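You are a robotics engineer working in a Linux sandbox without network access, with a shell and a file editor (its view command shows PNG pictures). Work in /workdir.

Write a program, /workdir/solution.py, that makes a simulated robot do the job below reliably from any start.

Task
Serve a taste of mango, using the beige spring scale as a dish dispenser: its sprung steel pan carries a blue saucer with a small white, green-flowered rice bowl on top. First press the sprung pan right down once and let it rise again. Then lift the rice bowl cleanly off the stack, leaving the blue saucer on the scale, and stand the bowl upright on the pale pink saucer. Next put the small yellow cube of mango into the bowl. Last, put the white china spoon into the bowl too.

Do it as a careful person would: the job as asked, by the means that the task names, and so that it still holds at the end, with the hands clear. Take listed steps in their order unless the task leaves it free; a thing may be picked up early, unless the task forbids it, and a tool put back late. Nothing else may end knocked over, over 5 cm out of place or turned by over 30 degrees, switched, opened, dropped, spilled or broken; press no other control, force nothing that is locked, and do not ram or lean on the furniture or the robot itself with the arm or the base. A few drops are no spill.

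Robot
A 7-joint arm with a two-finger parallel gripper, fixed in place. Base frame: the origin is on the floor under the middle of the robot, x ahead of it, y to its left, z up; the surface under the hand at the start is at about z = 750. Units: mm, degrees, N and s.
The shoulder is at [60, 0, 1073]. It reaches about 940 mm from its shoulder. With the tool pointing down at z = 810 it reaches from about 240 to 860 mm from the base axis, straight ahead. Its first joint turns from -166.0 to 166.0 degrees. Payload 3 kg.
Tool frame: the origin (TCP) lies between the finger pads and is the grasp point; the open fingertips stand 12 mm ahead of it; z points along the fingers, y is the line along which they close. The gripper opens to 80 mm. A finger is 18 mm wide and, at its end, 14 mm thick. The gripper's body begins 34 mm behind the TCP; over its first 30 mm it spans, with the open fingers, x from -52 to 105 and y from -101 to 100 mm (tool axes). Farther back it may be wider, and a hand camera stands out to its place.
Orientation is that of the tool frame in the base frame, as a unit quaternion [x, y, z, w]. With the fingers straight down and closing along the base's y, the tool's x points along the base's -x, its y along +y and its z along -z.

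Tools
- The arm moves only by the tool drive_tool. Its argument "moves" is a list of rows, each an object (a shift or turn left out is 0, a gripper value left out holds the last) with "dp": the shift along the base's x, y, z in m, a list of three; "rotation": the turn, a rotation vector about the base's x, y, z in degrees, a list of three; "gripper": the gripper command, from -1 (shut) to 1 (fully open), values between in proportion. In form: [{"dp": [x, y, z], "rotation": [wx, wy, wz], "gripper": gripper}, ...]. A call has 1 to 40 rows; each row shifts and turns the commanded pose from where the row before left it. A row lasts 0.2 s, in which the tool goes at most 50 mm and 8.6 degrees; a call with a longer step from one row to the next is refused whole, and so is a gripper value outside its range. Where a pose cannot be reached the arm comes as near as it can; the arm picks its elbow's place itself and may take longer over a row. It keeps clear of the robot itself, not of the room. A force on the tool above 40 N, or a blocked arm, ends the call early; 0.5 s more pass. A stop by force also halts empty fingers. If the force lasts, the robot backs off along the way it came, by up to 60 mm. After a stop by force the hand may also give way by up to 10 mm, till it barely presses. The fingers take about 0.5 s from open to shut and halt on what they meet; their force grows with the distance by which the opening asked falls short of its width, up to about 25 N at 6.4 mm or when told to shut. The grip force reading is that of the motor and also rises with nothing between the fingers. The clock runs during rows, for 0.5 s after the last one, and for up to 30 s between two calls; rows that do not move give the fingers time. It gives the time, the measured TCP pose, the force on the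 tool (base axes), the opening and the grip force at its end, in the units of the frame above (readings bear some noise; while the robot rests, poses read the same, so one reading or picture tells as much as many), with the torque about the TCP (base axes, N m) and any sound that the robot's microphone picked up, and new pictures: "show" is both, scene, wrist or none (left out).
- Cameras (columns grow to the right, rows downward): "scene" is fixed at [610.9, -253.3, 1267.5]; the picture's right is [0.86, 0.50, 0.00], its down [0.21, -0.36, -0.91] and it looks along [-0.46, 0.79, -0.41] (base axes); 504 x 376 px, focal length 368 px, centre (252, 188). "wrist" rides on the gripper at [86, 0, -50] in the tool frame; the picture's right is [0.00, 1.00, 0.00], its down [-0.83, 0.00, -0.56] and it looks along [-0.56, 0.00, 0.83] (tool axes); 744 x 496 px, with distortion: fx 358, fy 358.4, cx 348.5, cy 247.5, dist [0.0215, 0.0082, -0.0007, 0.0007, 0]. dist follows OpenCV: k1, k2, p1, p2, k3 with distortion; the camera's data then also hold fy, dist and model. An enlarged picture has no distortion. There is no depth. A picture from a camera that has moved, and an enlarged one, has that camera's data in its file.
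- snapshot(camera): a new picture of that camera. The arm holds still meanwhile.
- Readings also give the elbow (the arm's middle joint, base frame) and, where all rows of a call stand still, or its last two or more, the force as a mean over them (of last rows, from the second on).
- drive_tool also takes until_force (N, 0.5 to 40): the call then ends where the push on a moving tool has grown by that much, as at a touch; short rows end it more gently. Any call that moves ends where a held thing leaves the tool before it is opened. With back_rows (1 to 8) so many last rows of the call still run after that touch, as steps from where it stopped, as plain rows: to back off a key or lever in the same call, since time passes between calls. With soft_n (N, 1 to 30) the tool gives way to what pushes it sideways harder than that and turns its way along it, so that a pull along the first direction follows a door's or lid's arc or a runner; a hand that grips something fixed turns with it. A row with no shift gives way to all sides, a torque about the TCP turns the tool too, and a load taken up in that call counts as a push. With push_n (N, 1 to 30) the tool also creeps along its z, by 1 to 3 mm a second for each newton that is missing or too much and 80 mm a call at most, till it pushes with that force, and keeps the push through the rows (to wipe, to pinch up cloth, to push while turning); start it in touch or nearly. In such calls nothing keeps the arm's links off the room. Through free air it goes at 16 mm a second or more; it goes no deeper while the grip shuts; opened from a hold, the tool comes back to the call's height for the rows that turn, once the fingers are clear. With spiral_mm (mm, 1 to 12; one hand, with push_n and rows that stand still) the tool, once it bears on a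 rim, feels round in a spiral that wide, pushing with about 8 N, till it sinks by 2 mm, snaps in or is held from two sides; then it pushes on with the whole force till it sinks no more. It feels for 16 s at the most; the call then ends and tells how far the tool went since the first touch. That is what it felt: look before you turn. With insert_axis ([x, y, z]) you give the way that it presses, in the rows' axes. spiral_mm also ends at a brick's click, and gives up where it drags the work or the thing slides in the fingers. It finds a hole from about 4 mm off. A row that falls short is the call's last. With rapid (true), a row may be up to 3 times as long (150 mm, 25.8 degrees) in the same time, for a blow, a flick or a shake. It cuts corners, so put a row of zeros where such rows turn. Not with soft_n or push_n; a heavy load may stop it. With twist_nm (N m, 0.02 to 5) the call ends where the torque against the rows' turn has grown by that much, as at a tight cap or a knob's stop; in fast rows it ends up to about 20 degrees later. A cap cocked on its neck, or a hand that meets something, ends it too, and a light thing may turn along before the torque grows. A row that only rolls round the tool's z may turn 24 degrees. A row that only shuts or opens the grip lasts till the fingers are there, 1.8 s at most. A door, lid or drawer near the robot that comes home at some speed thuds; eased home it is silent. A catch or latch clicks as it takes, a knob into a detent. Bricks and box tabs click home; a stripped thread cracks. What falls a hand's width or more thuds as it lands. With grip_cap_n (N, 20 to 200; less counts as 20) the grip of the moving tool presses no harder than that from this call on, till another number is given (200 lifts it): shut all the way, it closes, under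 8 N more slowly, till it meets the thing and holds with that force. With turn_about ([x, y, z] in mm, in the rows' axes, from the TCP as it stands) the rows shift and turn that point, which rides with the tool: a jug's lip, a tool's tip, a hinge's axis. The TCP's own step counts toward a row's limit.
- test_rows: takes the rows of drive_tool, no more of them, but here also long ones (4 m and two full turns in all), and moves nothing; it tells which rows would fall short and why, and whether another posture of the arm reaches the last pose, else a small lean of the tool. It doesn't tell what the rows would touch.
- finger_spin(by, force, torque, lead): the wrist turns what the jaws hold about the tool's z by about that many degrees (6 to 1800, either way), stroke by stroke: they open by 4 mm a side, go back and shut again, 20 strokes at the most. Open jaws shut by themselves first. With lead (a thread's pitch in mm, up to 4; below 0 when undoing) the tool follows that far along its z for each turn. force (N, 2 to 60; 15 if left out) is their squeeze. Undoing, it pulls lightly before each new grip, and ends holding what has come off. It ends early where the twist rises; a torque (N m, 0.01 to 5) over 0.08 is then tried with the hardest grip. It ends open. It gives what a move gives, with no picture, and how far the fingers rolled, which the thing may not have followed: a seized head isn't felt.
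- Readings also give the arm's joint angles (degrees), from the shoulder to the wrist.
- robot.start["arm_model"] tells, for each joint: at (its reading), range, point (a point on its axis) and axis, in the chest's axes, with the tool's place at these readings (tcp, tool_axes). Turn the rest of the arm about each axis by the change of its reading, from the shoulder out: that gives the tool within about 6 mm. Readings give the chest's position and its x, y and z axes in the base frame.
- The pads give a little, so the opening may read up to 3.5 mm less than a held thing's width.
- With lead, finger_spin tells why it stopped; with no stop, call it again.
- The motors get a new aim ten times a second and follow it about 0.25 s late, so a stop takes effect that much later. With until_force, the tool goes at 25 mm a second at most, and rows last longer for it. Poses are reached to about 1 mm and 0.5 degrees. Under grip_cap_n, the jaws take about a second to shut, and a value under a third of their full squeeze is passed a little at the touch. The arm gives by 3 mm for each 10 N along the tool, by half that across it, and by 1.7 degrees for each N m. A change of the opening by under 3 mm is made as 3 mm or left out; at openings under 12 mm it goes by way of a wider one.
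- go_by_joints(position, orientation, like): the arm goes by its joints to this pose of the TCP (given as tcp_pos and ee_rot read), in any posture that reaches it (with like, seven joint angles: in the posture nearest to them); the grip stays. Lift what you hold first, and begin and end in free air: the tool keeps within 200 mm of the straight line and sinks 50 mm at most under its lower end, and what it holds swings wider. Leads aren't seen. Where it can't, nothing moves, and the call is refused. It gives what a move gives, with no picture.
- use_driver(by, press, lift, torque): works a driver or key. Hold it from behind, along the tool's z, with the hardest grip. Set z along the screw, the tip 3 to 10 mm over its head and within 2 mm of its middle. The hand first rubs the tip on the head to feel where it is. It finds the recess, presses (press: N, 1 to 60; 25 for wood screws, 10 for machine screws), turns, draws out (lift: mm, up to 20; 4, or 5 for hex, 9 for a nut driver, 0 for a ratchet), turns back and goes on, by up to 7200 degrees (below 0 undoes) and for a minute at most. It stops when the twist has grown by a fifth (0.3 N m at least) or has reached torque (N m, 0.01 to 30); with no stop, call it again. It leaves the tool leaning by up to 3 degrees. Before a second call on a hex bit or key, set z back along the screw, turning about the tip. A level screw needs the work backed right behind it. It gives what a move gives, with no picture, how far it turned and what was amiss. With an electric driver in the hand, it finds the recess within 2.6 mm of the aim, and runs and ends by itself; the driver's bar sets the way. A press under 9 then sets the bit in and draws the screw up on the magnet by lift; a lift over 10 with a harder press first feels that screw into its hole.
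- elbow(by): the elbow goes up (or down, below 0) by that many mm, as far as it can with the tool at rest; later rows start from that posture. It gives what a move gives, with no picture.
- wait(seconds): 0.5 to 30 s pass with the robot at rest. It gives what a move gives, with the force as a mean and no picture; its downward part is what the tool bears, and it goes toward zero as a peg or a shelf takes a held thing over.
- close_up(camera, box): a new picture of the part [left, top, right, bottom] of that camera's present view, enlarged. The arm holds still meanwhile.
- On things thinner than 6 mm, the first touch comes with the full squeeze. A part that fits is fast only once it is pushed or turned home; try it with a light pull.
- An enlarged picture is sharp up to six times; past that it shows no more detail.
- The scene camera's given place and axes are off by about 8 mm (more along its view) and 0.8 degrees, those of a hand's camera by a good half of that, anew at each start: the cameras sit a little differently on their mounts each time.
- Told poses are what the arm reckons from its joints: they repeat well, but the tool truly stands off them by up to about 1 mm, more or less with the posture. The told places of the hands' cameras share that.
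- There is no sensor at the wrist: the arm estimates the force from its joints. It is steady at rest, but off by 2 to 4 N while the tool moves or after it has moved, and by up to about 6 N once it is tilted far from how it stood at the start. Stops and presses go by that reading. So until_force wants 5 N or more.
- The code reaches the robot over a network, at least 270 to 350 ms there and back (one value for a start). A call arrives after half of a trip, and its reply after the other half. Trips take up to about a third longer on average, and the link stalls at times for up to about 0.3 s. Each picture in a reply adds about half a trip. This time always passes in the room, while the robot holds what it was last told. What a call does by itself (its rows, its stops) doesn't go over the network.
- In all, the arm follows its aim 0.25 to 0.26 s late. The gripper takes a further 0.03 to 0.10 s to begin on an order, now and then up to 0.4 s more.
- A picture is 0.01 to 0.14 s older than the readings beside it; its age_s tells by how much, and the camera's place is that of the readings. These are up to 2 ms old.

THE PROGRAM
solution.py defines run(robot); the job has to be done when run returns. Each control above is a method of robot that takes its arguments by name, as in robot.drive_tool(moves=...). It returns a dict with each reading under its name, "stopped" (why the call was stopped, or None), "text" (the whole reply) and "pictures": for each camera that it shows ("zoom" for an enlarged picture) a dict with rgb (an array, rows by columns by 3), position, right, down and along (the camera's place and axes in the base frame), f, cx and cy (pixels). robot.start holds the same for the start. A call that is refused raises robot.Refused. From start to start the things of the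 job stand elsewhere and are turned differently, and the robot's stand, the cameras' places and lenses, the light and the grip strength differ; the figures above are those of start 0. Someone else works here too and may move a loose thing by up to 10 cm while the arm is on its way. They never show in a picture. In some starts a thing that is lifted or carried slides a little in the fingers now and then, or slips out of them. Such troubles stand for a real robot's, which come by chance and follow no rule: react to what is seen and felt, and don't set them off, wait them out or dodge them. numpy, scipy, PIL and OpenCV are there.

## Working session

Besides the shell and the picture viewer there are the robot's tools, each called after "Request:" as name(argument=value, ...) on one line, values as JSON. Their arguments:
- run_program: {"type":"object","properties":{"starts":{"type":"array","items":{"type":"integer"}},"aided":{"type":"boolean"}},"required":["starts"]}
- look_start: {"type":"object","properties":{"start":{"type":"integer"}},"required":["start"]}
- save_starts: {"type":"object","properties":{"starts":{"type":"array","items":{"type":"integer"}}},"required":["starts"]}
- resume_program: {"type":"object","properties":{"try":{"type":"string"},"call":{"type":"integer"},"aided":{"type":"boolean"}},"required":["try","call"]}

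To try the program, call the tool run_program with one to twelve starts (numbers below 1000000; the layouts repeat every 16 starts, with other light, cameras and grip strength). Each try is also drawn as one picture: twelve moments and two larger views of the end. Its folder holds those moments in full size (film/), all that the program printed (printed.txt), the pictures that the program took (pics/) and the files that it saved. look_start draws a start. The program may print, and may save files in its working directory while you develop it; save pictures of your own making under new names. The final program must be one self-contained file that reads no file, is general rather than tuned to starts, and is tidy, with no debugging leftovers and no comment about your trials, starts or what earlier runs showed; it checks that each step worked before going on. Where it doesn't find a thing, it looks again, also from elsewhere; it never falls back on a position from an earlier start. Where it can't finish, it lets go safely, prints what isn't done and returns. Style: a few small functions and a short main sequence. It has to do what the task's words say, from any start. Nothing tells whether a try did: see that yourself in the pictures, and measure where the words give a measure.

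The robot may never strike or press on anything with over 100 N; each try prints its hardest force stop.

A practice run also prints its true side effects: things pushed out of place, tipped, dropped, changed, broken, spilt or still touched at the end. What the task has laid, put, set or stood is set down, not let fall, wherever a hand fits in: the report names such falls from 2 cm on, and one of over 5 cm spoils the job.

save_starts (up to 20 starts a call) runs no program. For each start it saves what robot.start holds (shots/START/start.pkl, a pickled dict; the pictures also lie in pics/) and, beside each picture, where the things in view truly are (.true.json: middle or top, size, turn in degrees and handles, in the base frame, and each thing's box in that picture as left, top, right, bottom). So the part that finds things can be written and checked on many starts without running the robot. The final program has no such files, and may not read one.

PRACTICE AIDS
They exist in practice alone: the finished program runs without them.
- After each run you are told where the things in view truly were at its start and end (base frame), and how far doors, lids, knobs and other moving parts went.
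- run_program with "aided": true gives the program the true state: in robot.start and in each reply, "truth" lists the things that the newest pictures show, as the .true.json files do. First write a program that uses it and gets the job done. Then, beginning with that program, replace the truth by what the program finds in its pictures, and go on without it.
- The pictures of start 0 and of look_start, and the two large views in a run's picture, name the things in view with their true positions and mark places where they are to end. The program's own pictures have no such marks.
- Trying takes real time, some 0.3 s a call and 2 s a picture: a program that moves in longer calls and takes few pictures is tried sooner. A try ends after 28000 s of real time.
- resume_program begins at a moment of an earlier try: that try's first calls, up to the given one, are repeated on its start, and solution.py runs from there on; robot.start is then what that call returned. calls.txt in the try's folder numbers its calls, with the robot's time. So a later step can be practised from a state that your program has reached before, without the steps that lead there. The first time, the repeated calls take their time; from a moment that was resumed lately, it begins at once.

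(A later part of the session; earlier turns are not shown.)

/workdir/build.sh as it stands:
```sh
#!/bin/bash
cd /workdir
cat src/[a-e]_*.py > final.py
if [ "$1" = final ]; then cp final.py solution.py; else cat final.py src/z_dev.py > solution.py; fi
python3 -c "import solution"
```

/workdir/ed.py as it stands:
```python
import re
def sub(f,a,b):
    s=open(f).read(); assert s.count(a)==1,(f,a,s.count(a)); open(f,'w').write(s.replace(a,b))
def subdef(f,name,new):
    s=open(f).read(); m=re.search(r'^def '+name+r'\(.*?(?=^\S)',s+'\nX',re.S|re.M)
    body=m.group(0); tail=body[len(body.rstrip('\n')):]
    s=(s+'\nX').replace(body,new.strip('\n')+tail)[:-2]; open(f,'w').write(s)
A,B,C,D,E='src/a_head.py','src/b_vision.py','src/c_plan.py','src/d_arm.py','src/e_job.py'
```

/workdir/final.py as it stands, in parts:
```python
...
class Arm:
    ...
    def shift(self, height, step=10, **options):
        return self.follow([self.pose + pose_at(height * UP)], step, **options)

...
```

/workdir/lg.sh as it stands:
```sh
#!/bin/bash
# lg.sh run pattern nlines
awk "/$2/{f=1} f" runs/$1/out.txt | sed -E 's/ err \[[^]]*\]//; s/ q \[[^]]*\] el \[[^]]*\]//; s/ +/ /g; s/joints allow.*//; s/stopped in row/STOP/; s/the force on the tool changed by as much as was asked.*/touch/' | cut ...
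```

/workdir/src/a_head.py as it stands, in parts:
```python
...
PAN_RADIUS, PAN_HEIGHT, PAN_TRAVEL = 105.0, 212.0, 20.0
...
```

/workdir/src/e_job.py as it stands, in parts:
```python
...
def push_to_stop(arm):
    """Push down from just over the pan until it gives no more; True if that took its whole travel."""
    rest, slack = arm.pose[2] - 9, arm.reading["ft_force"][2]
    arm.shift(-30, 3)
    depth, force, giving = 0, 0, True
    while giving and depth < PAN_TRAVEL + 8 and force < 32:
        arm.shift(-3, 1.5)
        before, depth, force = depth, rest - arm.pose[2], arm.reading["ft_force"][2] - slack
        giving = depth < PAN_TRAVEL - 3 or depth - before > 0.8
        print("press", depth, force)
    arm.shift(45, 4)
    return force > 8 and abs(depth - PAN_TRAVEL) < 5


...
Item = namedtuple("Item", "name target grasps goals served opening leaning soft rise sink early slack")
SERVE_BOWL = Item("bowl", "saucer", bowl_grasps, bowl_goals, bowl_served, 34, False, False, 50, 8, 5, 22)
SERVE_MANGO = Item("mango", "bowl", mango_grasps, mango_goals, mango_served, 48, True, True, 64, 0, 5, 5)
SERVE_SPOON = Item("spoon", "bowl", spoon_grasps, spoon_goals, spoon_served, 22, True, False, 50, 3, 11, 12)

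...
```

```bash
cd /workdir && grep -E "^t|==" runs/012_start12/out.txt | sed -E 's/ err \[[^]]*\]//; s/F \[[^]]*\] gap [0-9.]* [0-9.]*//; s/ +/ /g' | cut -c1-150 | sed -n 28,90p
```

```text
t114.7 go(1) [497. 252.4 900. 60. 5. 0. ] q [ 41 10 -10 133 -1 42 -28] el [ 172 77 1370] 
== is_served bowl: True
t119.1 go(1) [ 287.5 384.4 1190. 27.2 10. 0. ] q [ 53 -15 3 116 6 88 28] el [ 54 0 1400] 
t128.8 go(8) [262.5 664.5 840. -9.2 -25. -0. ] q [ 66 44 14 91 -45 54 115] el [ 153 261 1246] 
t132.0 go(1) [265.2 664.3 840. -9.2 -25. 0. ] q [ 66 44 14 90 -45 54 115] el [ 154 261 1245] 
t136.2 go(1) [296.4 659.2 772. -9.2 -25. 0. ] q [ 66 52 11 87 -48 48 116] el [ 169 278 1205] 
t148.9 go(1) [265.2 664.3 840. -9.2 -25. 0. ] q [ 67 44 14 91 -44 53 115] el [ 152 261 1246] 
== pick mango: True
t160.9 go(8) [475.4 220.2 850.2 -12. 0. 0. ] q [ 46 12 -18 143 8 26 35] el [ 175 85 1366] 
t163.6 go(1) [476. 219.6 850.2 -12. 0. 0. ] q [ 47 12 -18 143 7 26 35] el [ 175 85 1367] 
t166.7 go(1) [476. 219.6 800.2 -12. 0. 0. ] q [ 43 20 -13 142 14 20 30] el [ 206 111 1343] 
t169.1 go(1) [476. 219.6 786.2 -12. 0. 0. ] q [ 42 22 -12 142 15 17 28] el [ 215 117 1336] 
t173.1 go(1) [476.1 219.9 861.4 -11.9 0. 0.2] q [ 46 10 -17 143 6 27 35] el [ 168 77 1371] 
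== put mango: True
t174.8 go(1) [517.1 210.9 900. -12. 5. 0. ] q [ 42 10 -18 134 9 41 29] el [ 176 70 1370] 
== is_served mango: True
t185.0 go(8) [157.6 787.1 840.2 114.5 10. -10. ] q [ 85 77 4 27 -18 80 -26] el [ 83 326 1064] 
t188.7 go(5) [ 506.7 238.5 1190. 69.2 15. 0. ] q [ 86 70 0 27 -14 87 -28] el [ 80 324 1106] 
t193.5 go(1) [ 287.5 384.4 1190. 27.2 10. 0. ] q [ 72 -15 -13 116 2 88 32] el [ 76 -12 1399] 
t198.2 go(1) [ 260. 562.9 1190. 142.2 15. 0. ] q [ 77 10 -2 87 -13 88 -66] el [ 94 135 1369] 
t202.3 go(1) [ 27.3 559.3 1190. 47.2 15. 0. ] q [92 7 -3 91 10 93 42] el [ 59 119 1377] 
t204.1 elbow q [92 7 -3 91 10 93 42] el [ 59 119 1377] 
== located spoon [143.6 781.9 750. 291.8 0. 0. ]
t214.7 go(1) [120.3 805.1 840.2 111.8 -10. -10. ] q [ 85 58 3 67 -10 42 -18] el [ 85 310 1172] 
t218.4 go(1) [120.3 804.6 840.2 111.9 -10. -10. ] q [ 85 58 3 67 -10 42 -18] el [ 85 310 1172] 
t222.5 go(1) [127.6 821.3 767.4 111.9 -10. -10. ] q [ 84 72 3 52 -10 43 -20] el [ 88 325 1094] 
t227.1 go(1) [120.3 804.6 840.2 111.9 -10. -10. ] q [ 86 58 1 67 -8 43 -20] el [ 83 311 1171] 
== pick spoon: True
t236.0 go(8) [471.4 241.5 865.2 108.1 -30.2 -10. ] q [-59 48 69 146 -50 16 -56] el [ 257 -177 1264] 
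t239.5 go(1) [470.4 244.2 865.2 108.1 -30.2 -10. ] q [-58 48 69 146 -50 16 -55] el [ 259 -175 1263] 
t242.0 go(1) [470.4 244.2 829.2 108.1 -30.2 -10. ] q [-51 48 60 144 -53 11 -54] el [ 281 -158 1255] 
t244.5 go(1) [470.4 244.2 812.2 108.1 -30.2 -10. ] q [-49 49 58 144 -54 10 -54] el [ 288 -154 1249] stopped in row 9: the force on the tool changed by
t248.8 go(1) [470.4 244.3 892.8 108.4 -30. -10. ] q [-63 47 76 147 -47 20 -56] el [ 242 -184 1272] 
== put spoon: True
t251.5 go(1) [464.5 260.1 900. 108. 5. -0. ] q [-43 26 76 137 -43 46 -43] el [ 228 -48 1349] 
== is_served spoon: True
t256.1 go(1) [ 287.5 384.4 1190. 27.2 10. 0. ] q [-70 23 136 116 -9 88 42] el [ 138 -45 1387] 
```

```bash
cd /workdir && cat > e2.py <<'E'
from ed import *
sub(E,'34, False, False, 50, 8','34, False, False, 46, 8')
sub(E,'22, True, False, 50, 3','22, True, False, 44, 3')
E
python3 e2.py && ./build.sh
```

```text
(no output)
```

Request:
run_program(starts=[32,33,36,37,38,39])

```text
start 32: the program ran to its end; ended at 280 s after 127 calls; force stops 0; side effects: none; picture: runs/014_start32/film.png
truly, at the start (base frame, mm): spring scale pan middle [353.0, 636.0, 951.0], slid to 2.2 (shut 0.0, open 22.0); green-flowered rice bowl middle [353.0, 636.0, 979.0], turned -135.0 degrees; melamine saucer middle [379.0, 283.0, 761.0], turned 93.0 degrees; mango piece middle [199.0, 541.0, 762.0], turned -156.0 degrees; china spoon middle [10.0, 733.0, 757.0], turned -138.0 degrees; melamine saucer middle [353.0, 636.0, 958.0], turned -135.0 degrees
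truly, at the end (base frame, mm): spring scale pan middle [353.0, 637.0, 952.0], slid to 0.6 (shut 0.0, open 22.0); green-flowered rice bowl middle [379.0, 282.0, 782.0], turned -135.0 degrees; melamine saucer middle [379.0, 283.0, 761.0], turned 93.0 degrees; mango piece middle [379.0, 281.0, 770.0], turned -156.0 degrees; china spoon middle [392.0, 293.0, 802.0], turned -136.0 degrees; melamine saucer middle [353.0, 637.0, 960.0], turned -135.0 degrees; spring scale middle [353.0, 637.0, 833.0], turned -135.0 degrees
truly, parts that move: spring scale pan slides from 0 (shut) to 22 (open) mm: 2.2 at the start, 0.6 to 22 on the way, 0.6 at the end; spring scale needle turns from 0 (shut) to 360 (open) degrees: 35.2 at the start, 10 to 35.2 on the way, 10 at the end; salad spinner crank turns from 0 (shut) to 360 (open) degrees: 0 at the start, 0 to 0 on the way, 0 at the end
Done:
SLIP z911, is_served spoon no, locate spoon

start 33: the program ran to its end; ended at 213 s after 102 calls; force stops 0; side effects: none; picture: runs/014_start33/film.png
truly, at the start (base frame, mm): spring scale pan middle [424.0, 636.0, 951.0], slid to 2.2 (shut 0.0, open 22.0); green-flowered rice bowl middle [424.0, 636.0, 979.0], turned -135.0 degrees; melamine saucer middle [505.0, 317.0, 761.0], turned 32.0 degrees; mango piece middle [308.0, 485.0, 762.0], turned 139.0 degrees; china spoon middle [189.0, 739.0, 757.0], turned -28.0 degrees; melamine saucer middle [424.0, 636.0, 958.0], turned -135.0 degrees
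truly, at the end (base frame, mm): spring scale pan middle [424.0, 636.0, 952.0], slid to 0.6 (shut 0.0, open 22.0); green-flowered rice bowl middle [504.0, 317.0, 782.0], turned -135.0 degrees; melamine saucer middle [505.0, 317.0, 761.0], turned 32.0 degrees; mango piece middle [501.0, 317.0, 770.0], turned 138.0 degrees; china spoon middle [489.0, 324.0, 802.0], turned -27.0 degrees; melamine saucer middle [424.0, 636.0, 960.0], turned -135.0 degrees
truly, parts that move: spring scale pan slides from 0 (shut) to 22 (open) mm: 2.2 at the start, 0.6 to 22 on the way, 0.6 at the end; spring scale needle turns from 0 (shut) to 360 (open) degrees: 35.2 at the start, 35.2 to 35.2 on the way, 35.2 at the end; salad spinner crank turns from 0 (shut) to 360 (open) degrees: 0 at the start, 0 to 0 on the way, 0 at the end; salad spinner lid turns from 0 (shut) to 100 (open) degrees: -0 at the start, -0 to -0 on the way, -0 at the end
Done:

start 36: the program ran to its end; ended at 226 s after 97 calls; force stops 0; side effects: none; picture: runs/014_start36/film.png
truly, at the start (base frame, mm): spring scale pan middle [354.0, 566.0, 951.0], slid to 2.2 (shut 0.0, open 22.0); green-flowered rice bowl middle [354.0, 566.0, 979.0], turned -135.0 degrees; melamine saucer middle [441.0, 181.0, 761.0], turned -11.0 degrees; mango piece middle [59.0, 583.0, 762.0], turned -74.0 degrees; china spoon middle [163.0, 682.0, 757.0], turned 179.0 degrees; melamine saucer middle [354.0, 566.0, 958.0], turned -135.0 degrees
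truly, at the end (base frame, mm): spring scale pan middle [354.0, 566.0, 952.0], slid to 0.6 (shut 0.0, open 22.0); green-flowered rice bowl middle [441.0, 181.0, 782.0], turned -136.0 degrees; melamine saucer middle [441.0, 181.0, 761.0], turned -11.0 degrees; mango piece middle [440.0, 181.0, 770.0], turned -71.0 degrees; china spoon middle [457.0, 178.0, 802.0], turned -178.0 degrees; melamine saucer middle [354.0, 566.0, 960.0], turned -135.0 degrees; spring scale middle [354.0, 566.0, 833.0], turned -135.0 degrees
truly, parts that move: spring scale pan slides from 0 (shut) to 22 (open) mm: 2.2 at the start, 0.6 to 22 on the way, 0.6 at the end; spring scale needle turns from 0 (shut) to 360 (open) degrees: 35.2 at the start, 35.2 to 35.2 on the way, 35.2 at the end; salad spinner crank turns from 0 (shut) to 360 (open) degrees: 0 at the start, 0 to 0 on the way, 0 at the end; salad spinner lid turns from 0 (shut) to 100 (open) degrees: -0 at the start, -0 to -0 on the way, -0 at the end
Done:

start 37: the program ran to its end; ended at 216 s after 95 calls; force stops 0; side effects: none; picture: runs/014_start37/film.png
truly, at the start (base frame, mm): spring scale pan middle [460.0, 601.0, 951.0], slid to 2.2 (shut 0.0, open 22.0); green-flowered rice bowl middle [460.0, 601.0, 979.0], turned -135.0 degrees; melamine saucer middle [513.0, 325.0, 761.0], turned 140.0 degrees; mango piece middle [296.0, 705.0, 762.0], turned 37.0 degrees; china spoon middle [276.0, 617.0, 757.0], turned -26.0 degrees; melamine saucer middle [460.0, 601.0, 958.0], turned -135.0 degrees
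truly, at the end (base frame, mm): spring scale pan middle [460.0, 601.0, 952.0], slid to 0.6 (shut 0.0, open 22.0); green-flowered rice bowl middle [514.0, 326.0, 782.0], turned -133.0 degrees; melamine saucer middle [513.0, 325.0, 761.0], turned 140.0 degrees; mango piece middle [511.0, 324.0, 770.0], turned 24.0 degrees; china spoon middle [499.0, 332.0, 802.0], turned -25.0 degrees; melamine saucer middle [460.0, 601.0, 960.0], turned -135.0 degrees; spring scale needle middle [412.0, 644.0, 857.0], turned to 10.0 degrees (shut 0.0, open 360.0)
truly, parts that move: spring scale pan slides from 0 (shut) to 22 (open) mm: 2.2 at the start, 0.6 to 22 on the way, 0.6 at the end; spring scale needle turns from 0 (shut) to 360 (open) degrees: 35.2 at the start, 10 to 356.4 on the way, 10 at the end; salad spinner crank turns from 0 (shut) to 360 (open) degrees: 0 at the start, 0 to 0 on the way, 0 at the end
Done:

start 38: the program ran to its end; ended at 216 s after 100 calls; force stops 1, the hardest at 40 N; side effects: none; picture: runs/014_start38/film.png
truly, at the start (base frame, mm): spring scale pan middle [424.0, 566.0, 951.0], slid to 2.2 (shut 0.0, open 22.0); green-flowered rice bowl middle [424.0, 566.0, 979.0], turned -135.0 degrees; melamine saucer middle [439.0, 196.0, 761.0], turned 161.0 degrees; mango piece middle [288.0, 582.0, 762.0], turned 54.0 degrees; china spoon middle [263.0, 373.0, 757.0], turned -8.0 degrees; melamine saucer middle [424.0, 566.0, 958.0], turned -135.0 degrees
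truly, at the end (base frame, mm): spring scale pan middle [424.0, 566.0, 952.0], slid to 0.6 (shut 0.0, open 22.0); green-flowered rice bowl middle [440.0, 199.0, 782.0], turned -132.0 degrees; melamine saucer middle [439.0, 196.0, 761.0], turned 161.0 degrees; mango piece middle [439.0, 202.0, 770.0], turned 52.0 degrees; china spoon middle [422.0, 194.0, 801.0], turned -11.0 degrees; melamine saucer middle [424.0, 566.0, 960.0], turned -136.0 degrees; spring scale middle [424.0, 566.0, 833.0], turned -136.0 degrees
truly, parts that move: spring scale pan slides from 0 (shut) to 22 (open) mm: 2.2 at the start, 0.6 to 22 on the way, 0.6 at the end; spring scale needle turns from 0 (shut) to 360 (open) degrees: 35.2 at the start, 9.9 to 35.2 on the way, 9.9 at the end; salad spinner crank turns from 0 (shut) to 360 (open) degrees: 0 at the start, 0 to 0 on the way, 0 at the end
Done:
stopped in row 2: the force on the tool passed its limit at

start 39: the program ran to its end; ended at 244 s after 111 calls; force stops 0; side effects: none; picture: runs/014_start39/film.png
truly, at the start (base frame, mm): spring scale pan middle [389.0, 672.0, 951.0], slid to 2.2 (shut 0.0, open 22.0); green-flowered rice bowl middle [389.0, 672.0, 979.0], turned -135.0 degrees; melamine saucer middle [487.0, 298.0, 761.0], turned 89.0 degrees; mango piece middle [142.0, 713.0, 762.0], turned 6.0 degrees; china spoon middle [53.0, 675.0, 757.0], turned -76.0 degrees; melamine saucer middle [389.0, 672.0, 958.0], turned -135.0 degrees
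truly, at the end (base frame, mm): spring scale pan middle [389.0, 672.0, 952.0], slid to 0.6 (shut 0.0, open 22.0); green-flowered rice bowl middle [489.0, 296.0, 782.0], turned -133.0 degrees; melamine saucer middle [487.0, 298.0, 761.0], turned 89.0 degrees; mango piece middle [490.0, 297.0, 770.0], turned 3.0 degrees; china spoon middle [477.0, 312.0, 802.0], turned -73.0 degrees; melamine saucer middle [389.0, 672.0, 960.0], turned -135.0 degrees
truly, parts that move: spring scale pan slides from 0 (shut) to 22 (open) mm: 2.2 at the start, 0.6 to 22 on the way, 0.6 at the end; spring scale needle turns from 0 (shut) to 360 (open) degrees: 35.2 at the start, 35.2 to 35.2 on the way, 35.2 at the end; salad spinner crank turns from 0 (shut) to 360 (open) degrees: 0 at the start, 0 to 0 on the way, 0 at the end
Done:
pick spoon no
```

```bash
cd /workdir && ./lg.sh 014_start38 "SURVEY" 28 200; for s in 32 33 36 37 38 39; do echo $s $(grep "^press" runs/014_start$s/out.txt | cut -d' ' -f2,3 | tr '\n' ';'); done; grep -hE "served [\[0-9]|^held" runs/014_*/out.txt
```

```text
SURVEY [ 3.9 -2. 3.4 0.1 0.1 0.2] {'saucer': array([436.7, 195.7, 750. , 0. , 0. , 0. ]), 'mango': array([286.3, 579.1, 750. , 54. , 0. , 0. ]), 'spoon': array([296.4, 367.8, 750. , 352.4, 0. , 0. ]),
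grip 0.0: 0.0 21.2
t58.5 go(1) [ 359.8 481.3 1062. 53.2 -20. 0. ] F [-1.3, -1.5, -0.1] gap 0.0 21.4 
look #5
 search stack 130: [422.4 565.9 750. 0. ] 0.27
t63.0 go(1) [359.6 481.8 987. 53.3 -20. 0. ] F [-1.6, -1.0, -1.9] gap 0.0 21.2 
t65.8 go(1) [359.7 482.3 957. 53.5 -20.1 0. ] F [-1.8, -4.2, 10.3] gap 0.0 21.2 
t66.9 go(1) [359.6 482.3 959.7 53.4 -20.6 0.1] F [-1.9, -4.7, 12.0] gap 0.0 21.4 
press 16.90 13.90
t68.1 go(1) [359.6 482.3 958.1 53.5 -20.6 0.1] F [-1.9, -4.6, 14.1] gap 0.0 21.2 
press 19.00 16.00
t69.3 go(1) [359.5 482.5 956. 53.5 -20.6 -0.1] F [-3.3, -5.7, 17.1] gap 0.0 21.5 
press 21.10 19.00
t70.5 go(1) [359.5 482.2 953.9 53.5 -20.6 0.1] F [-3.5, -1.8, 11.7] gap 0.3 1.1 STOP 2: the force on the tool passed its limit at 40 N (the readi
press 15.70 13.60
t71.7 go(1) [358.9 483. 959.3 53.5 -21.2 0.3] F [-4.9, -6.2, 14.1] gap 0.0 0.5 
press 17.60 16.00
t72.9 go(1) [358.8 483. 957.4 53.5 -21.3 0.3] F [-5.3, -7.5, 15.8] gap 0.0 0.1 
press 19.30 17.70
t74.1 go(1) [358.8 482.9 955.7 53.6 -21.3 0.3] F [-5.3, -7.5, 17.7] gap 0.0 0.6 
press 21.30 19.60
t75.3 go(1) [359. 483. 953.7 53.6 -21.3 0.3] F [-6.1, -9.0, 22.5] gap 0.0 0.3 
press 22.30 24.40
t76.5 go(1) [359. 483.1 952.7 53.5 -21.4 0.3] F [-6.9, -10.7, 28.2] gap 0.0 0.2 
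press 22.40 30.10
t79.7 go(1) [ 359. 483.1 1000.6 53.5 -21.7 0.3] F [0.7, -1.6, -0.7] gap 0.0 0.1 
t81.0 go(1) [ 359.6 481.8 1062. 53.3 -20. 0. ] F [-0.7, -0.4, -0.2] gap 0.0 0.0 
t82.0 go(1) [ 359.6 481.8 1062. 53.3 -20. 0. ] F [-1.4, -1.2, -0.4] gap 0.0 0.1 
32 15.90 16.30;17.50 16.20;20.00 18.50;21.60 21.90;21.60 27.30;
33 15.60 14.60;17.60 16.30;19.10 18.20;20.30 21.80;20.40 25.30;
36 17.30 16.00;19.40 18.60;21.50 21.40;21.60 28.40;
37 15.10 14.80;17.00 16.60;19.00 18.80;19.70 24.20;
38 16.90 13.90;19.00 16.00;21.10 19.00;15.70 13.60;17.60 16.00;19.30 17.70;21.30 19.60;22.30 24.40;22.40 30.10;
39 16.40 16.30;18.50 18.40;20.60 18.40;22.20 21.50;22.30 26.30;
held [0. 0. 0. 0. 0. 0.] 0.59 0.00
bowl served [ 380.1  281.9  750.  -121.7    0.     0. ] 1.01
mango served 0.69
spoon served [0. 0. 0. 0. 0. 0.] 0.00
spoon served [0. 0. 0. 0. 0. 0.] 0.00
held [ 2.  0.  0.  0. -6.  0.] 0.38 5.72
spoon served [-0.5 -2.5 -2.2 -4.   1.   9.5] 0.84
held [ 0.  0. -1.  0.  0.  0.] 0.66 1.00
bowl served [ 505.2  317.7  750.  -118.2    0.     0. ] 0.92
mango served 0.72
held [ 0.  0. -3.  0. -9.  0.] 0.52 9.74
held [ 0.  0. -4.  0.  0.  0.] 0.54 4.00
spoon served [ 3.6 -1.3 -6.2 -3.   0.1 10.3] 0.78
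held [ 1.  0. -2.  0.  0.  0.] 0.62 2.24
bowl served [ 440.4  181.8  750.  -114.8    0.     0. ] 1.06
mango served 0.71
held [ 6.  0.  0.  0. -3.  0.] 0.56 6.97
spoon served [-3.4 -3.4  2.5  1.6 -2.5 -9.3] 0.64
held [3. 0. 0. 0. 0. 0.] 0.67 3.00
bowl served [ 513.2  325.   750.  -137.2    0.     0. ] 1.02
mango served 0.70
held [-1.  0. -1.  0. -9.  0.] 0.69 7.10
spoon served [ 2.3 -2.2 -5.6 -0.6 -4.3  1.8] 0.87
held [0. 0. 0. 0. 3. 0.] 0.77 2.65
bowl served [ 437.   196.2  750.  -133.5    0.     0. ] 1.06
mango served 0.70
held [ 1.  0.  0.  0. -3.  0.] 0.42 3.03
spoon served [-1.6 -7.  -0.7  0.4  9.5  9.1] 0.77
held [-3.  0.  0.  0.  0.  0.] 0.74 3.00
bowl served [ 487.9  298.1  750.  -121.2    0.     0. ] 0.85
mango served 0.74
held [1. 0. 0. 0. 3. 0.] 0.77 2.14
spoon served [-7.5 -1.1 -1.9 -0.8 -1.8  4.1] 0.82
```

View /workdir/runs/014_start38/film.png

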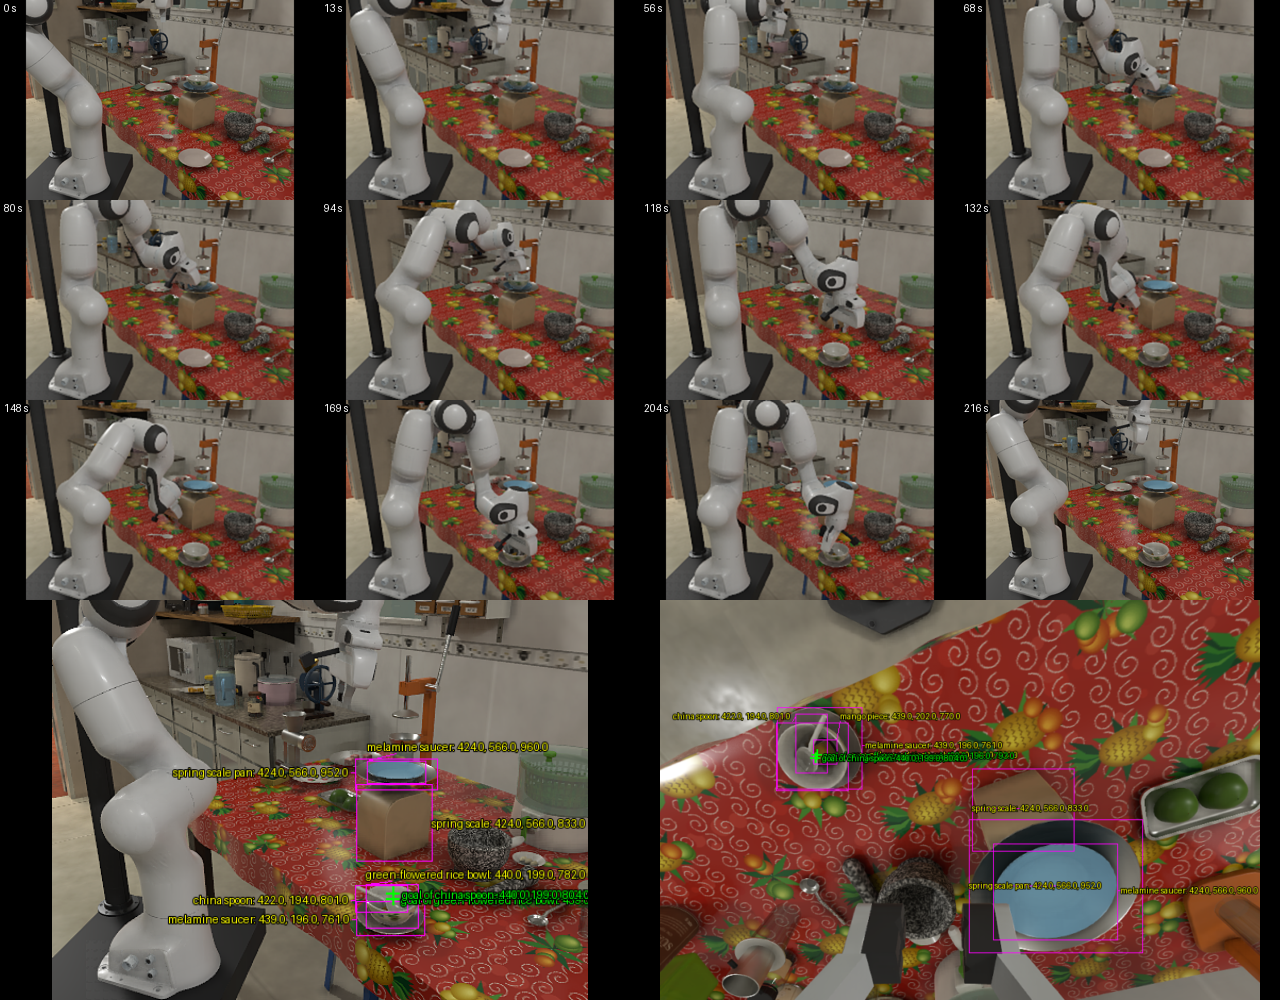

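```bash
cd /workdir && cat > e3.py <<'E'
from ed import *
sub(E,'''    while giving and depth < PAN_TRAVEL + 8 and force < 32:
        arm.shift(-3, 1.5)
''','''    while giving and depth < PAN_TRAVEL + 8 and force < 32 and arm.shift(-3, 1):
''')
E
python3 e3.py && ./build.sh
```

```text
(no output)
```

Request:
run_program(starts=[40,41,42,43,45,47])

```text
start 40: the program ran to its end; ended at 214 s after 95 calls; force stops 0; side effects: none; picture: runs/015_start40/film.png
truly, at the start (base frame, mm): spring scale pan middle [353.0, 636.0, 951.0], slid to 2.2 (shut 0.0, open 22.0); green-flowered rice bowl middle [353.0, 636.0, 979.0], turned -135.0 degrees; melamine saucer middle [472.0, 314.0, 761.0], turned -53.0 degrees; mango piece middle [307.0, 451.0, 762.0], turned -30.0 degrees; china spoon middle [38.0, 734.0, 757.0], turned -115.0 degrees; melamine saucer middle [353.0, 636.0, 958.0], turned -135.0 degrees
truly, at the end (base frame, mm): spring scale pan middle [353.0, 637.0, 952.0], slid to 0.6 (shut 0.0, open 22.0); green-flowered rice bowl middle [474.0, 315.0, 782.0], turned -132.0 degrees; melamine saucer middle [473.0, 314.0, 761.0], turned -53.0 degrees; mango piece middle [478.0, 318.0, 770.0], turned -28.0 degrees; china spoon middle [474.0, 335.0, 801.0], turned -106.0 degrees; melamine saucer middle [353.0, 637.0, 960.0], turned -135.0 degrees; spring scale middle [353.0, 637.0, 833.0], turned -135.0 degrees
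truly, parts that move: spring scale pan slides from 0 (shut) to 22 (open) mm: 2.2 at the start, 0.6 to 22 on the way, 0.6 at the end; spring scale needle turns from 0 (shut) to 360 (open) degrees: 35.2 at the start, 35.2 to 35.2 on the way, 35.2 at the end; salad spinner crank turns from 0 (shut) to 360 (open) degrees: 0 at the start, 0 to 0 on the way, 0 at the end
Done:

start 41: the program ran to its end; ended at 218 s after 98 calls; force stops 0; side effects: none; picture: runs/015_start41/film.png
truly, at the start (base frame, mm): spring scale pan middle [424.0, 636.0, 951.0], slid to 2.2 (shut 0.0, open 22.0); green-flowered rice bowl middle [424.0, 636.0, 979.0], turned -135.0 degrees; melamine saucer middle [458.0, 233.0, 761.0], turned 48.0 degrees; mango piece middle [241.0, 459.0, 762.0], turned 62.0 degrees; china spoon middle [234.0, 723.0, 757.0], turned 120.0 degrees; melamine saucer middle [424.0, 636.0, 958.0], turned -135.0 degrees
truly, at the end (base frame, mm): spring scale pan middle [424.0, 637.0, 952.0], slid to 0.6 (shut 0.0, open 22.0); green-flowered rice bowl middle [458.0, 234.0, 782.0], turned -135.0 degrees; melamine saucer middle [459.0, 234.0, 761.0], turned 48.0 degrees; china spoon middle [463.0, 215.0, 802.0], turned 124.0 degrees; melamine saucer middle [424.0, 637.0, 960.0], turned -135.0 degrees
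truly, parts that move: spring scale pan slides from 0 (shut) to 22 (open) mm: 2.2 at the start, 0.6 to 22 on the way, 0.6 at the end; spring scale needle turns from 0 (shut) to 360 (open) degrees: 35.2 at the start, 10 to 356.4 on the way, 10 at the end; salad spinner crank turns from 0 (shut) to 360 (open) degrees: 0 at the start, 0 to 0 on the way, 0 at the end
Done:

start 42: the program ran to its end; ended at 213 s after 99 calls; force stops 0; side effects: none; picture: runs/015_start42/film.png
truly, at the start (base frame, mm): spring scale pan middle [389.0, 601.0, 951.0], slid to 2.2 (shut 0.0, open 22.0); green-flowered rice bowl middle [389.0, 601.0, 979.0], turned -135.0 degrees; melamine saucer middle [489.0, 190.0, 761.0], turned -167.0 degrees; mango piece middle [369.0, 366.0, 762.0], turned -28.0 degrees; china spoon middle [105.0, 542.0, 757.0], turned -36.0 degrees; melamine saucer middle [389.0, 601.0, 958.0], turned -135.0 degrees; spring scale needle middle [335.0, 637.0, 853.0], turned to 35.2 degrees (shut 0.0, open 360.0)
truly, at the end (base frame, mm): spring scale pan middle [389.0, 601.0, 952.0], slid to 0.6 (shut 0.0, open 22.0); green-flowered rice bowl middle [488.0, 190.0, 782.0], turned -136.0 degrees; melamine saucer middle [489.0, 189.0, 761.0], turned -167.0 degrees; mango piece middle [488.0, 188.0, 770.0], turned -23.0 degrees; china spoon middle [475.0, 201.0, 802.0], turned -32.0 degrees; melamine saucer middle [389.0, 601.0, 960.0], turned -135.0 degrees; spring scale middle [389.0, 601.0, 833.0], turned -135.0 degrees
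truly, parts that move: spring scale pan slides from 0 (shut) to 22 (open) mm: 2.2 at the start, 0.6 to 22 on the way, 0.6 at the end; spring scale needle turns from 0 (shut) to 360 (open) degrees: 35.2 at the start, 35.2 to 35.2 on the way, 35.2 at the end; salad spinner crank turns from 0 (shut) to 360 (open) degrees: 0 at the start, 0 to 0 on the way, 0 at the end
Done:
slid spoon, slid spoon

start 43: the program ran to its end; ended at 258 s after 116 calls; force stops 1, the hardest at 40 N; side effects: mango piece1 broken; picture: runs/015_start43/film.png
truly, at the start (base frame, mm): spring scale pan middle [424.0, 566.0, 951.0], slid to 2.2 (shut 0.0, open 22.0); green-flowered rice bowl middle [424.0, 566.0, 979.0], turned -135.0 degrees; melamine saucer middle [554.0, 238.0, 761.0], turned -44.0 degrees; mango piece middle [121.0, 554.0, 762.0], turned 13.0 degrees; china spoon middle [215.0, 461.0, 757.0], turned 161.0 degrees; melamine saucer middle [424.0, 566.0, 958.0], turned -135.0 degrees
truly, at the end (base frame, mm): spring scale pan middle [424.0, 566.0, 952.0], slid to 0.6 (shut 0.0, open 22.0); green-flowered rice bowl middle [555.0, 240.0, 782.0], turned -132.0 degrees; melamine saucer middle [555.0, 238.0, 761.0], turned -44.0 degrees; mango piece middle [555.0, 238.0, 770.0], turned 12.0 degrees; china spoon middle [216.0, 459.0, 757.0], turned 160.0 degrees; melamine saucer middle [424.0, 566.0, 960.0], turned -135.0 degrees; spring scale needle middle [376.0, 608.0, 857.0], turned to 10.0 degrees (shut 0.0, open 360.0); spring scale middle [424.0, 566.0, 833.0], turned -135.0 degrees
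truly, parts that move: spring scale pan slides from 0 (shut) to 22 (open) mm: 2.2 at the start, 0.6 to 22 on the way, 0.6 at the end; spring scale needle turns from 0 (shut) to 360 (open) degrees: 35.2 at the start, 10 to 356.4 on the way, 10 at the end; salad spinner crank turns from 0 (shut) to 360 (open) degrees: 0 at the start, 0 to 0 on the way, 0 at the end
Stopped, as the hand could not be lined up with the bowl. Not done: put the spoon into the bowl.
slid spoon, slid spoon, slid spoon, slid spoon, stopped in row 19: the force on the tool passed its limit at

start 45: the program ran to its end; ended at 215 s after 97 calls; force stops 0; side effects: none; picture: runs/015_start45/film.png
truly, at the start (base frame, mm): spring scale pan middle [389.0, 601.0, 951.0], slid to 2.2 (shut 0.0, open 22.0); green-flowered rice bowl middle [389.0, 601.0, 979.0], turned -135.0 degrees; melamine saucer middle [488.0, 202.0, 761.0], turned 156.0 degrees; mango piece middle [290.0, 337.0, 762.0], turned -138.0 degrees; china spoon middle [126.0, 701.0, 757.0], turned 142.0 degrees; melamine saucer middle [389.0, 601.0, 958.0], turned -135.0 degrees
truly, at the end (base frame, mm): spring scale pan middle [389.0, 601.0, 952.0], slid to 0.6 (shut 0.0, open 22.0); green-flowered rice bowl middle [489.0, 203.0, 782.0], turned -137.0 degrees; melamine saucer middle [488.0, 202.0, 761.0], turned 156.0 degrees; mango piece middle [493.0, 203.0, 770.0], turned -137.0 degrees; china spoon middle [509.0, 196.0, 802.0], turned 137.0 degrees; melamine saucer middle [389.0, 601.0, 960.0], turned -135.0 degrees; spring scale needle middle [341.0, 644.0, 857.0], turned to 10.0 degrees (shut 0.0, open 360.0); spring scale middle [389.0, 601.0, 833.0], turned -135.0 degrees
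truly, parts that move: spring scale pan slides from 0 (shut) to 22 (open) mm: 2.2 at the start, 0.6 to 22 on the way, 0.6 at the end; spring scale needle turns from 0 (shut) to 360 (open) degrees: 35.2 at the start, 10 to 35.2 on the way, 10 at the end; salad spinner crank turns from 0 (shut) to 360 (open) degrees: 0 at the start, 0 to 0 on the way, 0 at the end
Done:

start 47: the program ran to its end; ended at 211 s after 95 calls; force stops 0; side effects: none; picture: runs/015_start47/film.png
truly, at the start (base frame, mm): spring scale pan middle [424.0, 566.0, 951.0], slid to 2.2 (shut 0.0, open 22.0); green-flowered rice bowl middle [424.0, 566.0, 979.0], turned -135.0 degrees; melamine saucer middle [607.0, 135.0, 761.0], turned 40.0 degrees; mango piece middle [348.0, 429.0, 762.0], turned -23.0 degrees; china spoon middle [182.0, 622.0, 757.0], turned 63.0 degrees; melamine saucer middle [424.0, 566.0, 958.0], turned -135.0 degrees
truly, at the end (base frame, mm): spring scale pan middle [424.0, 566.0, 952.0], slid to 0.6 (shut 0.0, open 22.0); green-flowered rice bowl middle [608.0, 132.0, 782.0], turned -132.0 degrees; melamine saucer middle [607.0, 135.0, 761.0], turned 40.0 degrees; mango piece middle [606.0, 127.0, 770.0], turned -16.0 degrees; china spoon middle [601.0, 115.0, 802.0], turned 60.0 degrees; melamine saucer middle [424.0, 566.0, 960.0], turned -135.0 degrees; spring scale middle [424.0, 566.0, 833.0], turned -135.0 degrees
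truly, parts that move: spring scale pan slides from 0 (shut) to 22 (open) mm: 2.2 at the start, 0.6 to 22 on the way, 0.6 at the end; spring scale needle turns from 0 (shut) to 360 (open) degrees: 35.2 at the start, 9.9 to 35.2 on the way, 9.9 at the end; salad spinner crank turns from 0 (shut) to 360 (open) degrees: 0 at the start, 0 to 0 on the way, 0 at the end
Done:
```

```bash
cd /workdir && ./lg.sh 015_start43 "is_served mango" 90 230; echo; ./lg.sh 015_start42 "is_served mango" 40 200
```

```text
== is_served mango: True
grip 22.0: 21.7 0.1
choose [223.3 456.8 764.1 160.5 -10. 0. ] gap [45.2]
t185.9 go(8) [235.6 452.4 838. 160.5 -10. 0. ] F [0.8, -0.5, -0.1] gap 21.7 0.0 
look #15
 search spoon 130: [180.7 472.1 750. 160.8] 0.82; [102.6 417.3 750. 93.6] 0.26
choose [221.3 457.9 764.1 160.8 -10. 0. ] gap [45.2]
t189.4 go(1) [233.6 453.7 838. 160.8 -10. 0. ] F [1.2, -0.7, 0.4] gap 21.7 0.0 
t193.5 go(1) [221.3 457.9 764.1 160.8 -10. 0. ] F [0.8, -1.0, 0.3] gap 21.7 0.0 
grip 0.0: 7.0 42.8
t197.9 go(1) [233.6 453.7 838. 160.8 -10. 0. ] F [0.3, 0.0, 0.6] gap 7.0 42.9 
== pick spoon: True
choose [576.8 228.9 812.6 156. 10. -0.1] gap [23.4]
t206.6 go(8) [576.8 228.9 856.6 156. 10. -0.1] F [-1.0, -1.1, -0.7] gap 7.0 42.7 
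look #16
 search bowl 130: [555.3 238.3 754. 0. ] 0.46
 search bowl 130: [555.5 238.5 750. 0. ] 0.20; [575.4 227.9 750. 0. ] 0.17
held [ 2. 0. -13. 0. 24. 0.] 0.37 28.90
choose [581.6 226.7 824.7 156. -14. -0.1] gap [22.5]
t210.2 go(1) [581.6 226.7 868.7 156. -14. -0.1] F [0.3, -0.5, -0.5] gap 7.0 42.9 
look #17
 search bowl 130: [555.1 238.2 754. 0. ] 0.77
 search bowl 130: [549.7 243.3 750. 0. ] 0.36; [582.1 226.8 750. 0. ] 0.16
held [ 0. 0. -2. 0. 9. 0.] 0.30 8.77
choose [576.8 228.8 812.6 156. 10. -0.1] gap [23.4]
t214.1 go(1) [576.8 228.8 856.6 156. 10. -0.1] F [0.3, -0.5, -0.1] gap 7.0 42.9 
look #18
 search bowl 130: [555.2 238.4 754. 0. ] 0.46
 search bowl 130: [555.1 238.5 750. 0. ] 0.20; [576. 228.1 750. 0. ] 0.16
held [ 1. 0. -13. 0. 24. 0.] 0.31 29.27
choose [580.6 227.2 824.9 156. -14. -0.1] gap [23.4]
t218.1 go(1) [580.6 227.2 868.9 156. -14. -0.1] F [0.7, -0.3, -1.6] gap 7.0 43.4 
look #19
 search bowl 130: [555.2 238.2 754. 0. ] 0.75
 search bowl 130: [549.8 243.5 750. 0. ] 0.35; [539.7 193.5 750. 0. ] 0.13
held [ 2. 0. -3. 0. 9. 0.] 0.34 9.05
choose [576.8 228.7 812.6 156. 10. -0.1] gap [23.4]
t222.0 go(1) [576.8 228.7 856.6 156. 10. -0.1] F [-0.5, -1.1, -0.3] gap 7.0 42.7 
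look #20
 search bowl 130: [555.3 238.5 754. 0. ] 0.46
 search bowl 130: [553.4 238.2 750. 0. ] 0.20; [575.9 228.4 750. 0. ] 0.16
held [ 3. 0. -13. 0. 24. 0.] 0.43 28.55
choose [582.4 226.5 824.4 156. -14. -0.1] gap [21.6]
t225.6 go(1) [582.4 226.5 868.4 156. -14. -0.1] F [0.3, 0.3, -0.8] gap 7.0 42.8 
look #21
 search bowl 130: [555. 238.2 754. 0. ] 0.75
 search bowl 130: [549.6 243.5 750. 0. ] 0.34; [540.3 193.7 750. 0. ] 0.13
held [ 0. 0. -1. 0. -3. 0.] 0.26 1.54
choose [576.6 228.7 812.6 156. 10. -0.1] gap [23.4]
t229.3 go(1) [576.6 228.7 856.6 156. 10. -0.1] F [-0.2, -0.2, 0.8] gap 7.0 43.3 
look #22
 search bowl 130: [555.1 238.5 754. 0. ] 0.48
 search bowl 130: [550.1 238.1 750. 0. ] 0.25; [574.9 228.7 750. 0. ] 0.17
held [ 4. 0. -14. 0. 24. 0.] 0.41 29.20
choose [583.4 226. 825.2 156. -14. -0.1] gap [20.8]
t232.9 go(1) [583.4 226. 869.2 156. -14. -0.1] F [-0.4, 0.0, 0.2] gap 7.0 43.2 
look #23
 search bowl 130: [555.3 238.2 754. 0. ] 0.75
 search bowl 130: [549.9 243.3 750. 0. ] 0.37; [582. 226.1 750. 0. ] 0.15
Stopped, as the hand could not be lined up with the bowl. Not done: put the spoon into the bowl.
t241.3 go(8) [233.6 453.7 838. 160.8 -10. 0. ] F [0.1, -0.3, 1.2] gap 7.0 43.3 
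t246.2 go(1) [221.3 457.9 764.1 160.8 -10. 0. ] F [0.0, -2.4, 3.9] gap 7.0 43.4 STOP 19: the force on the tool passed its limit at 40 N (the read
grip 22.0: 22.0 0.1
t250.3 go(1) [221.7 456.6 839.9 160.6 -10. 0.1] F [-0.2, 0.0, -0.5] gap 22.0 0.0 
t257.7 go(5) [ 314.6 362.5 1190. 23. 10. 0. ] F [0.1, 0.3, -0.3] gap 22.0 0.1 

== is_served mango: True
grip 22.0: 21.8 0.1
choose [ 97.4 545.7 764.1 144.2 10. 0. ] gap [51.3]
t171.3 go(1) [ 86.8 553.4 838. 144.2 10. 0. ] F [0.6, 0.8, -0.9] gap 21.8 0.0 
look #14
 search spoon 130: [133.2 519.1 750. 324.2] 0.78; [ 13.8 604.5 750. 144.6] 0.37
choose [ 98.3 544.2 764.1 144.2 10. 0. ] gap [51.3]
t174.9 go(1) [ 87.7 551.8 838. 144.2 10. 0. ] F [0.6, 1.4, -1.8] gap 21.8 0.1 
t178.9 go(1) [ 98.3 544.2 764.1 144.2 10. 0. ] F [0.8, -1.1, 1.4] gap 21.8 0.1 
grip 0.0: 7.4 26.3
t183.3 go(1) [ 87.7 551.8 838. 144.2 10. 0. ] F [0.1, 0.2, -1.5] gap 7.4 27.6 
== pick spoon: True
choose [467.1 203.1 811.9 143.6 -9.9 -0.1] gap [21.7]
t189.2 go(5) [467.1 203.1 855.9 143.6 -9.9 -0.1] F [0.5, 2.0, 1.0] gap 7.0 26.7 
look #15
 search bowl 130: [487.4 188.1 754. 0. ] 0.67; [499.1 171.4 754. 0. ] 0.15
 search bowl 130: [481.9 188.6 750. 0. ] 0.37; [473. 194.7 750. 0. ] 0.24
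held [ 0. 0. -2. 0. -12. 0.] 0.55 11.32
choose [466.9 203.4 813.9 143.6 2.1 -0.1] gap [22.5]
t192.8 go(1) [466.9 203.4 857.9 143.6 2.1 -0.1] F [0.4, 1.2, 0.7] gap 7.0 27.2 
look #16
 search bowl 130: [487.3 188. 754. 0. ] 0.84; [360.9 318.6 754. 0. ] 0.17
 search bowl 130: [482.7 188.6 750. 0. ] 0.49; [497.8 179.1 750. 0. ] 0.27
held [ 0. 0. -2. 0. -12. 0.] 0.59 11.32
choose [466.9 203.3 813.9 143.6 2.1 -0.1] gap [22.5]
t196.3 go(1) [466.9 203.3 857.9 143.6 2.1 -0.1] F [0.1, 1.3, -0.3] gap 7.0 26.7 
t198.6 go(1) [466.9 203.3 827.9 143.6 2.1 -0.1] F [0.4, 0.9, -0.1] gap 7.0 26.7 
t201.4 go(1) [466.9 203.3 810.9 143.6 2.1 -0.1] F [1.0, 1.1, 1.6] gap 7.0 27.2 STOP 9: touch
grip 19.0: 19.2 0.1
t205.5 go(1) [467.3 203.3 888.7 144. 1.9 -0.1] F [1.7, 1.2, -1.6] gap 19.2 0.1 
== put spoon: True
choose [469.5 200.9 900. 144. 5. 0. ] gap [85.1]
t206.9 go(1) [469.5 200.9 900. 144. 5. 0. ] F [1.8, 1.4, -1.4] gap 19.2 0.1 
look #17
 search bowl 130: [487. 188.2 754. 0. ] 0.80; [356.8 248.4 754. 0. ] 0.13
 search bowl 130: [483.6 190.7 750. 0. ] 0.47; [500.4 181. 750. 0. ] 0.27
spoon served [ 3.6 2.6 -3.9 4.2 -3.7 -5.4] 0.74
== is_served spoon: True
Done: the bowl stands on the pink saucer with the mango and the spoon in it.
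t212.8 go(1) [ 287.9 384.1 1190. 27.1 10. 0. ] F [1.5, 2.9, -0.5] gap 19.2 0.0 
```

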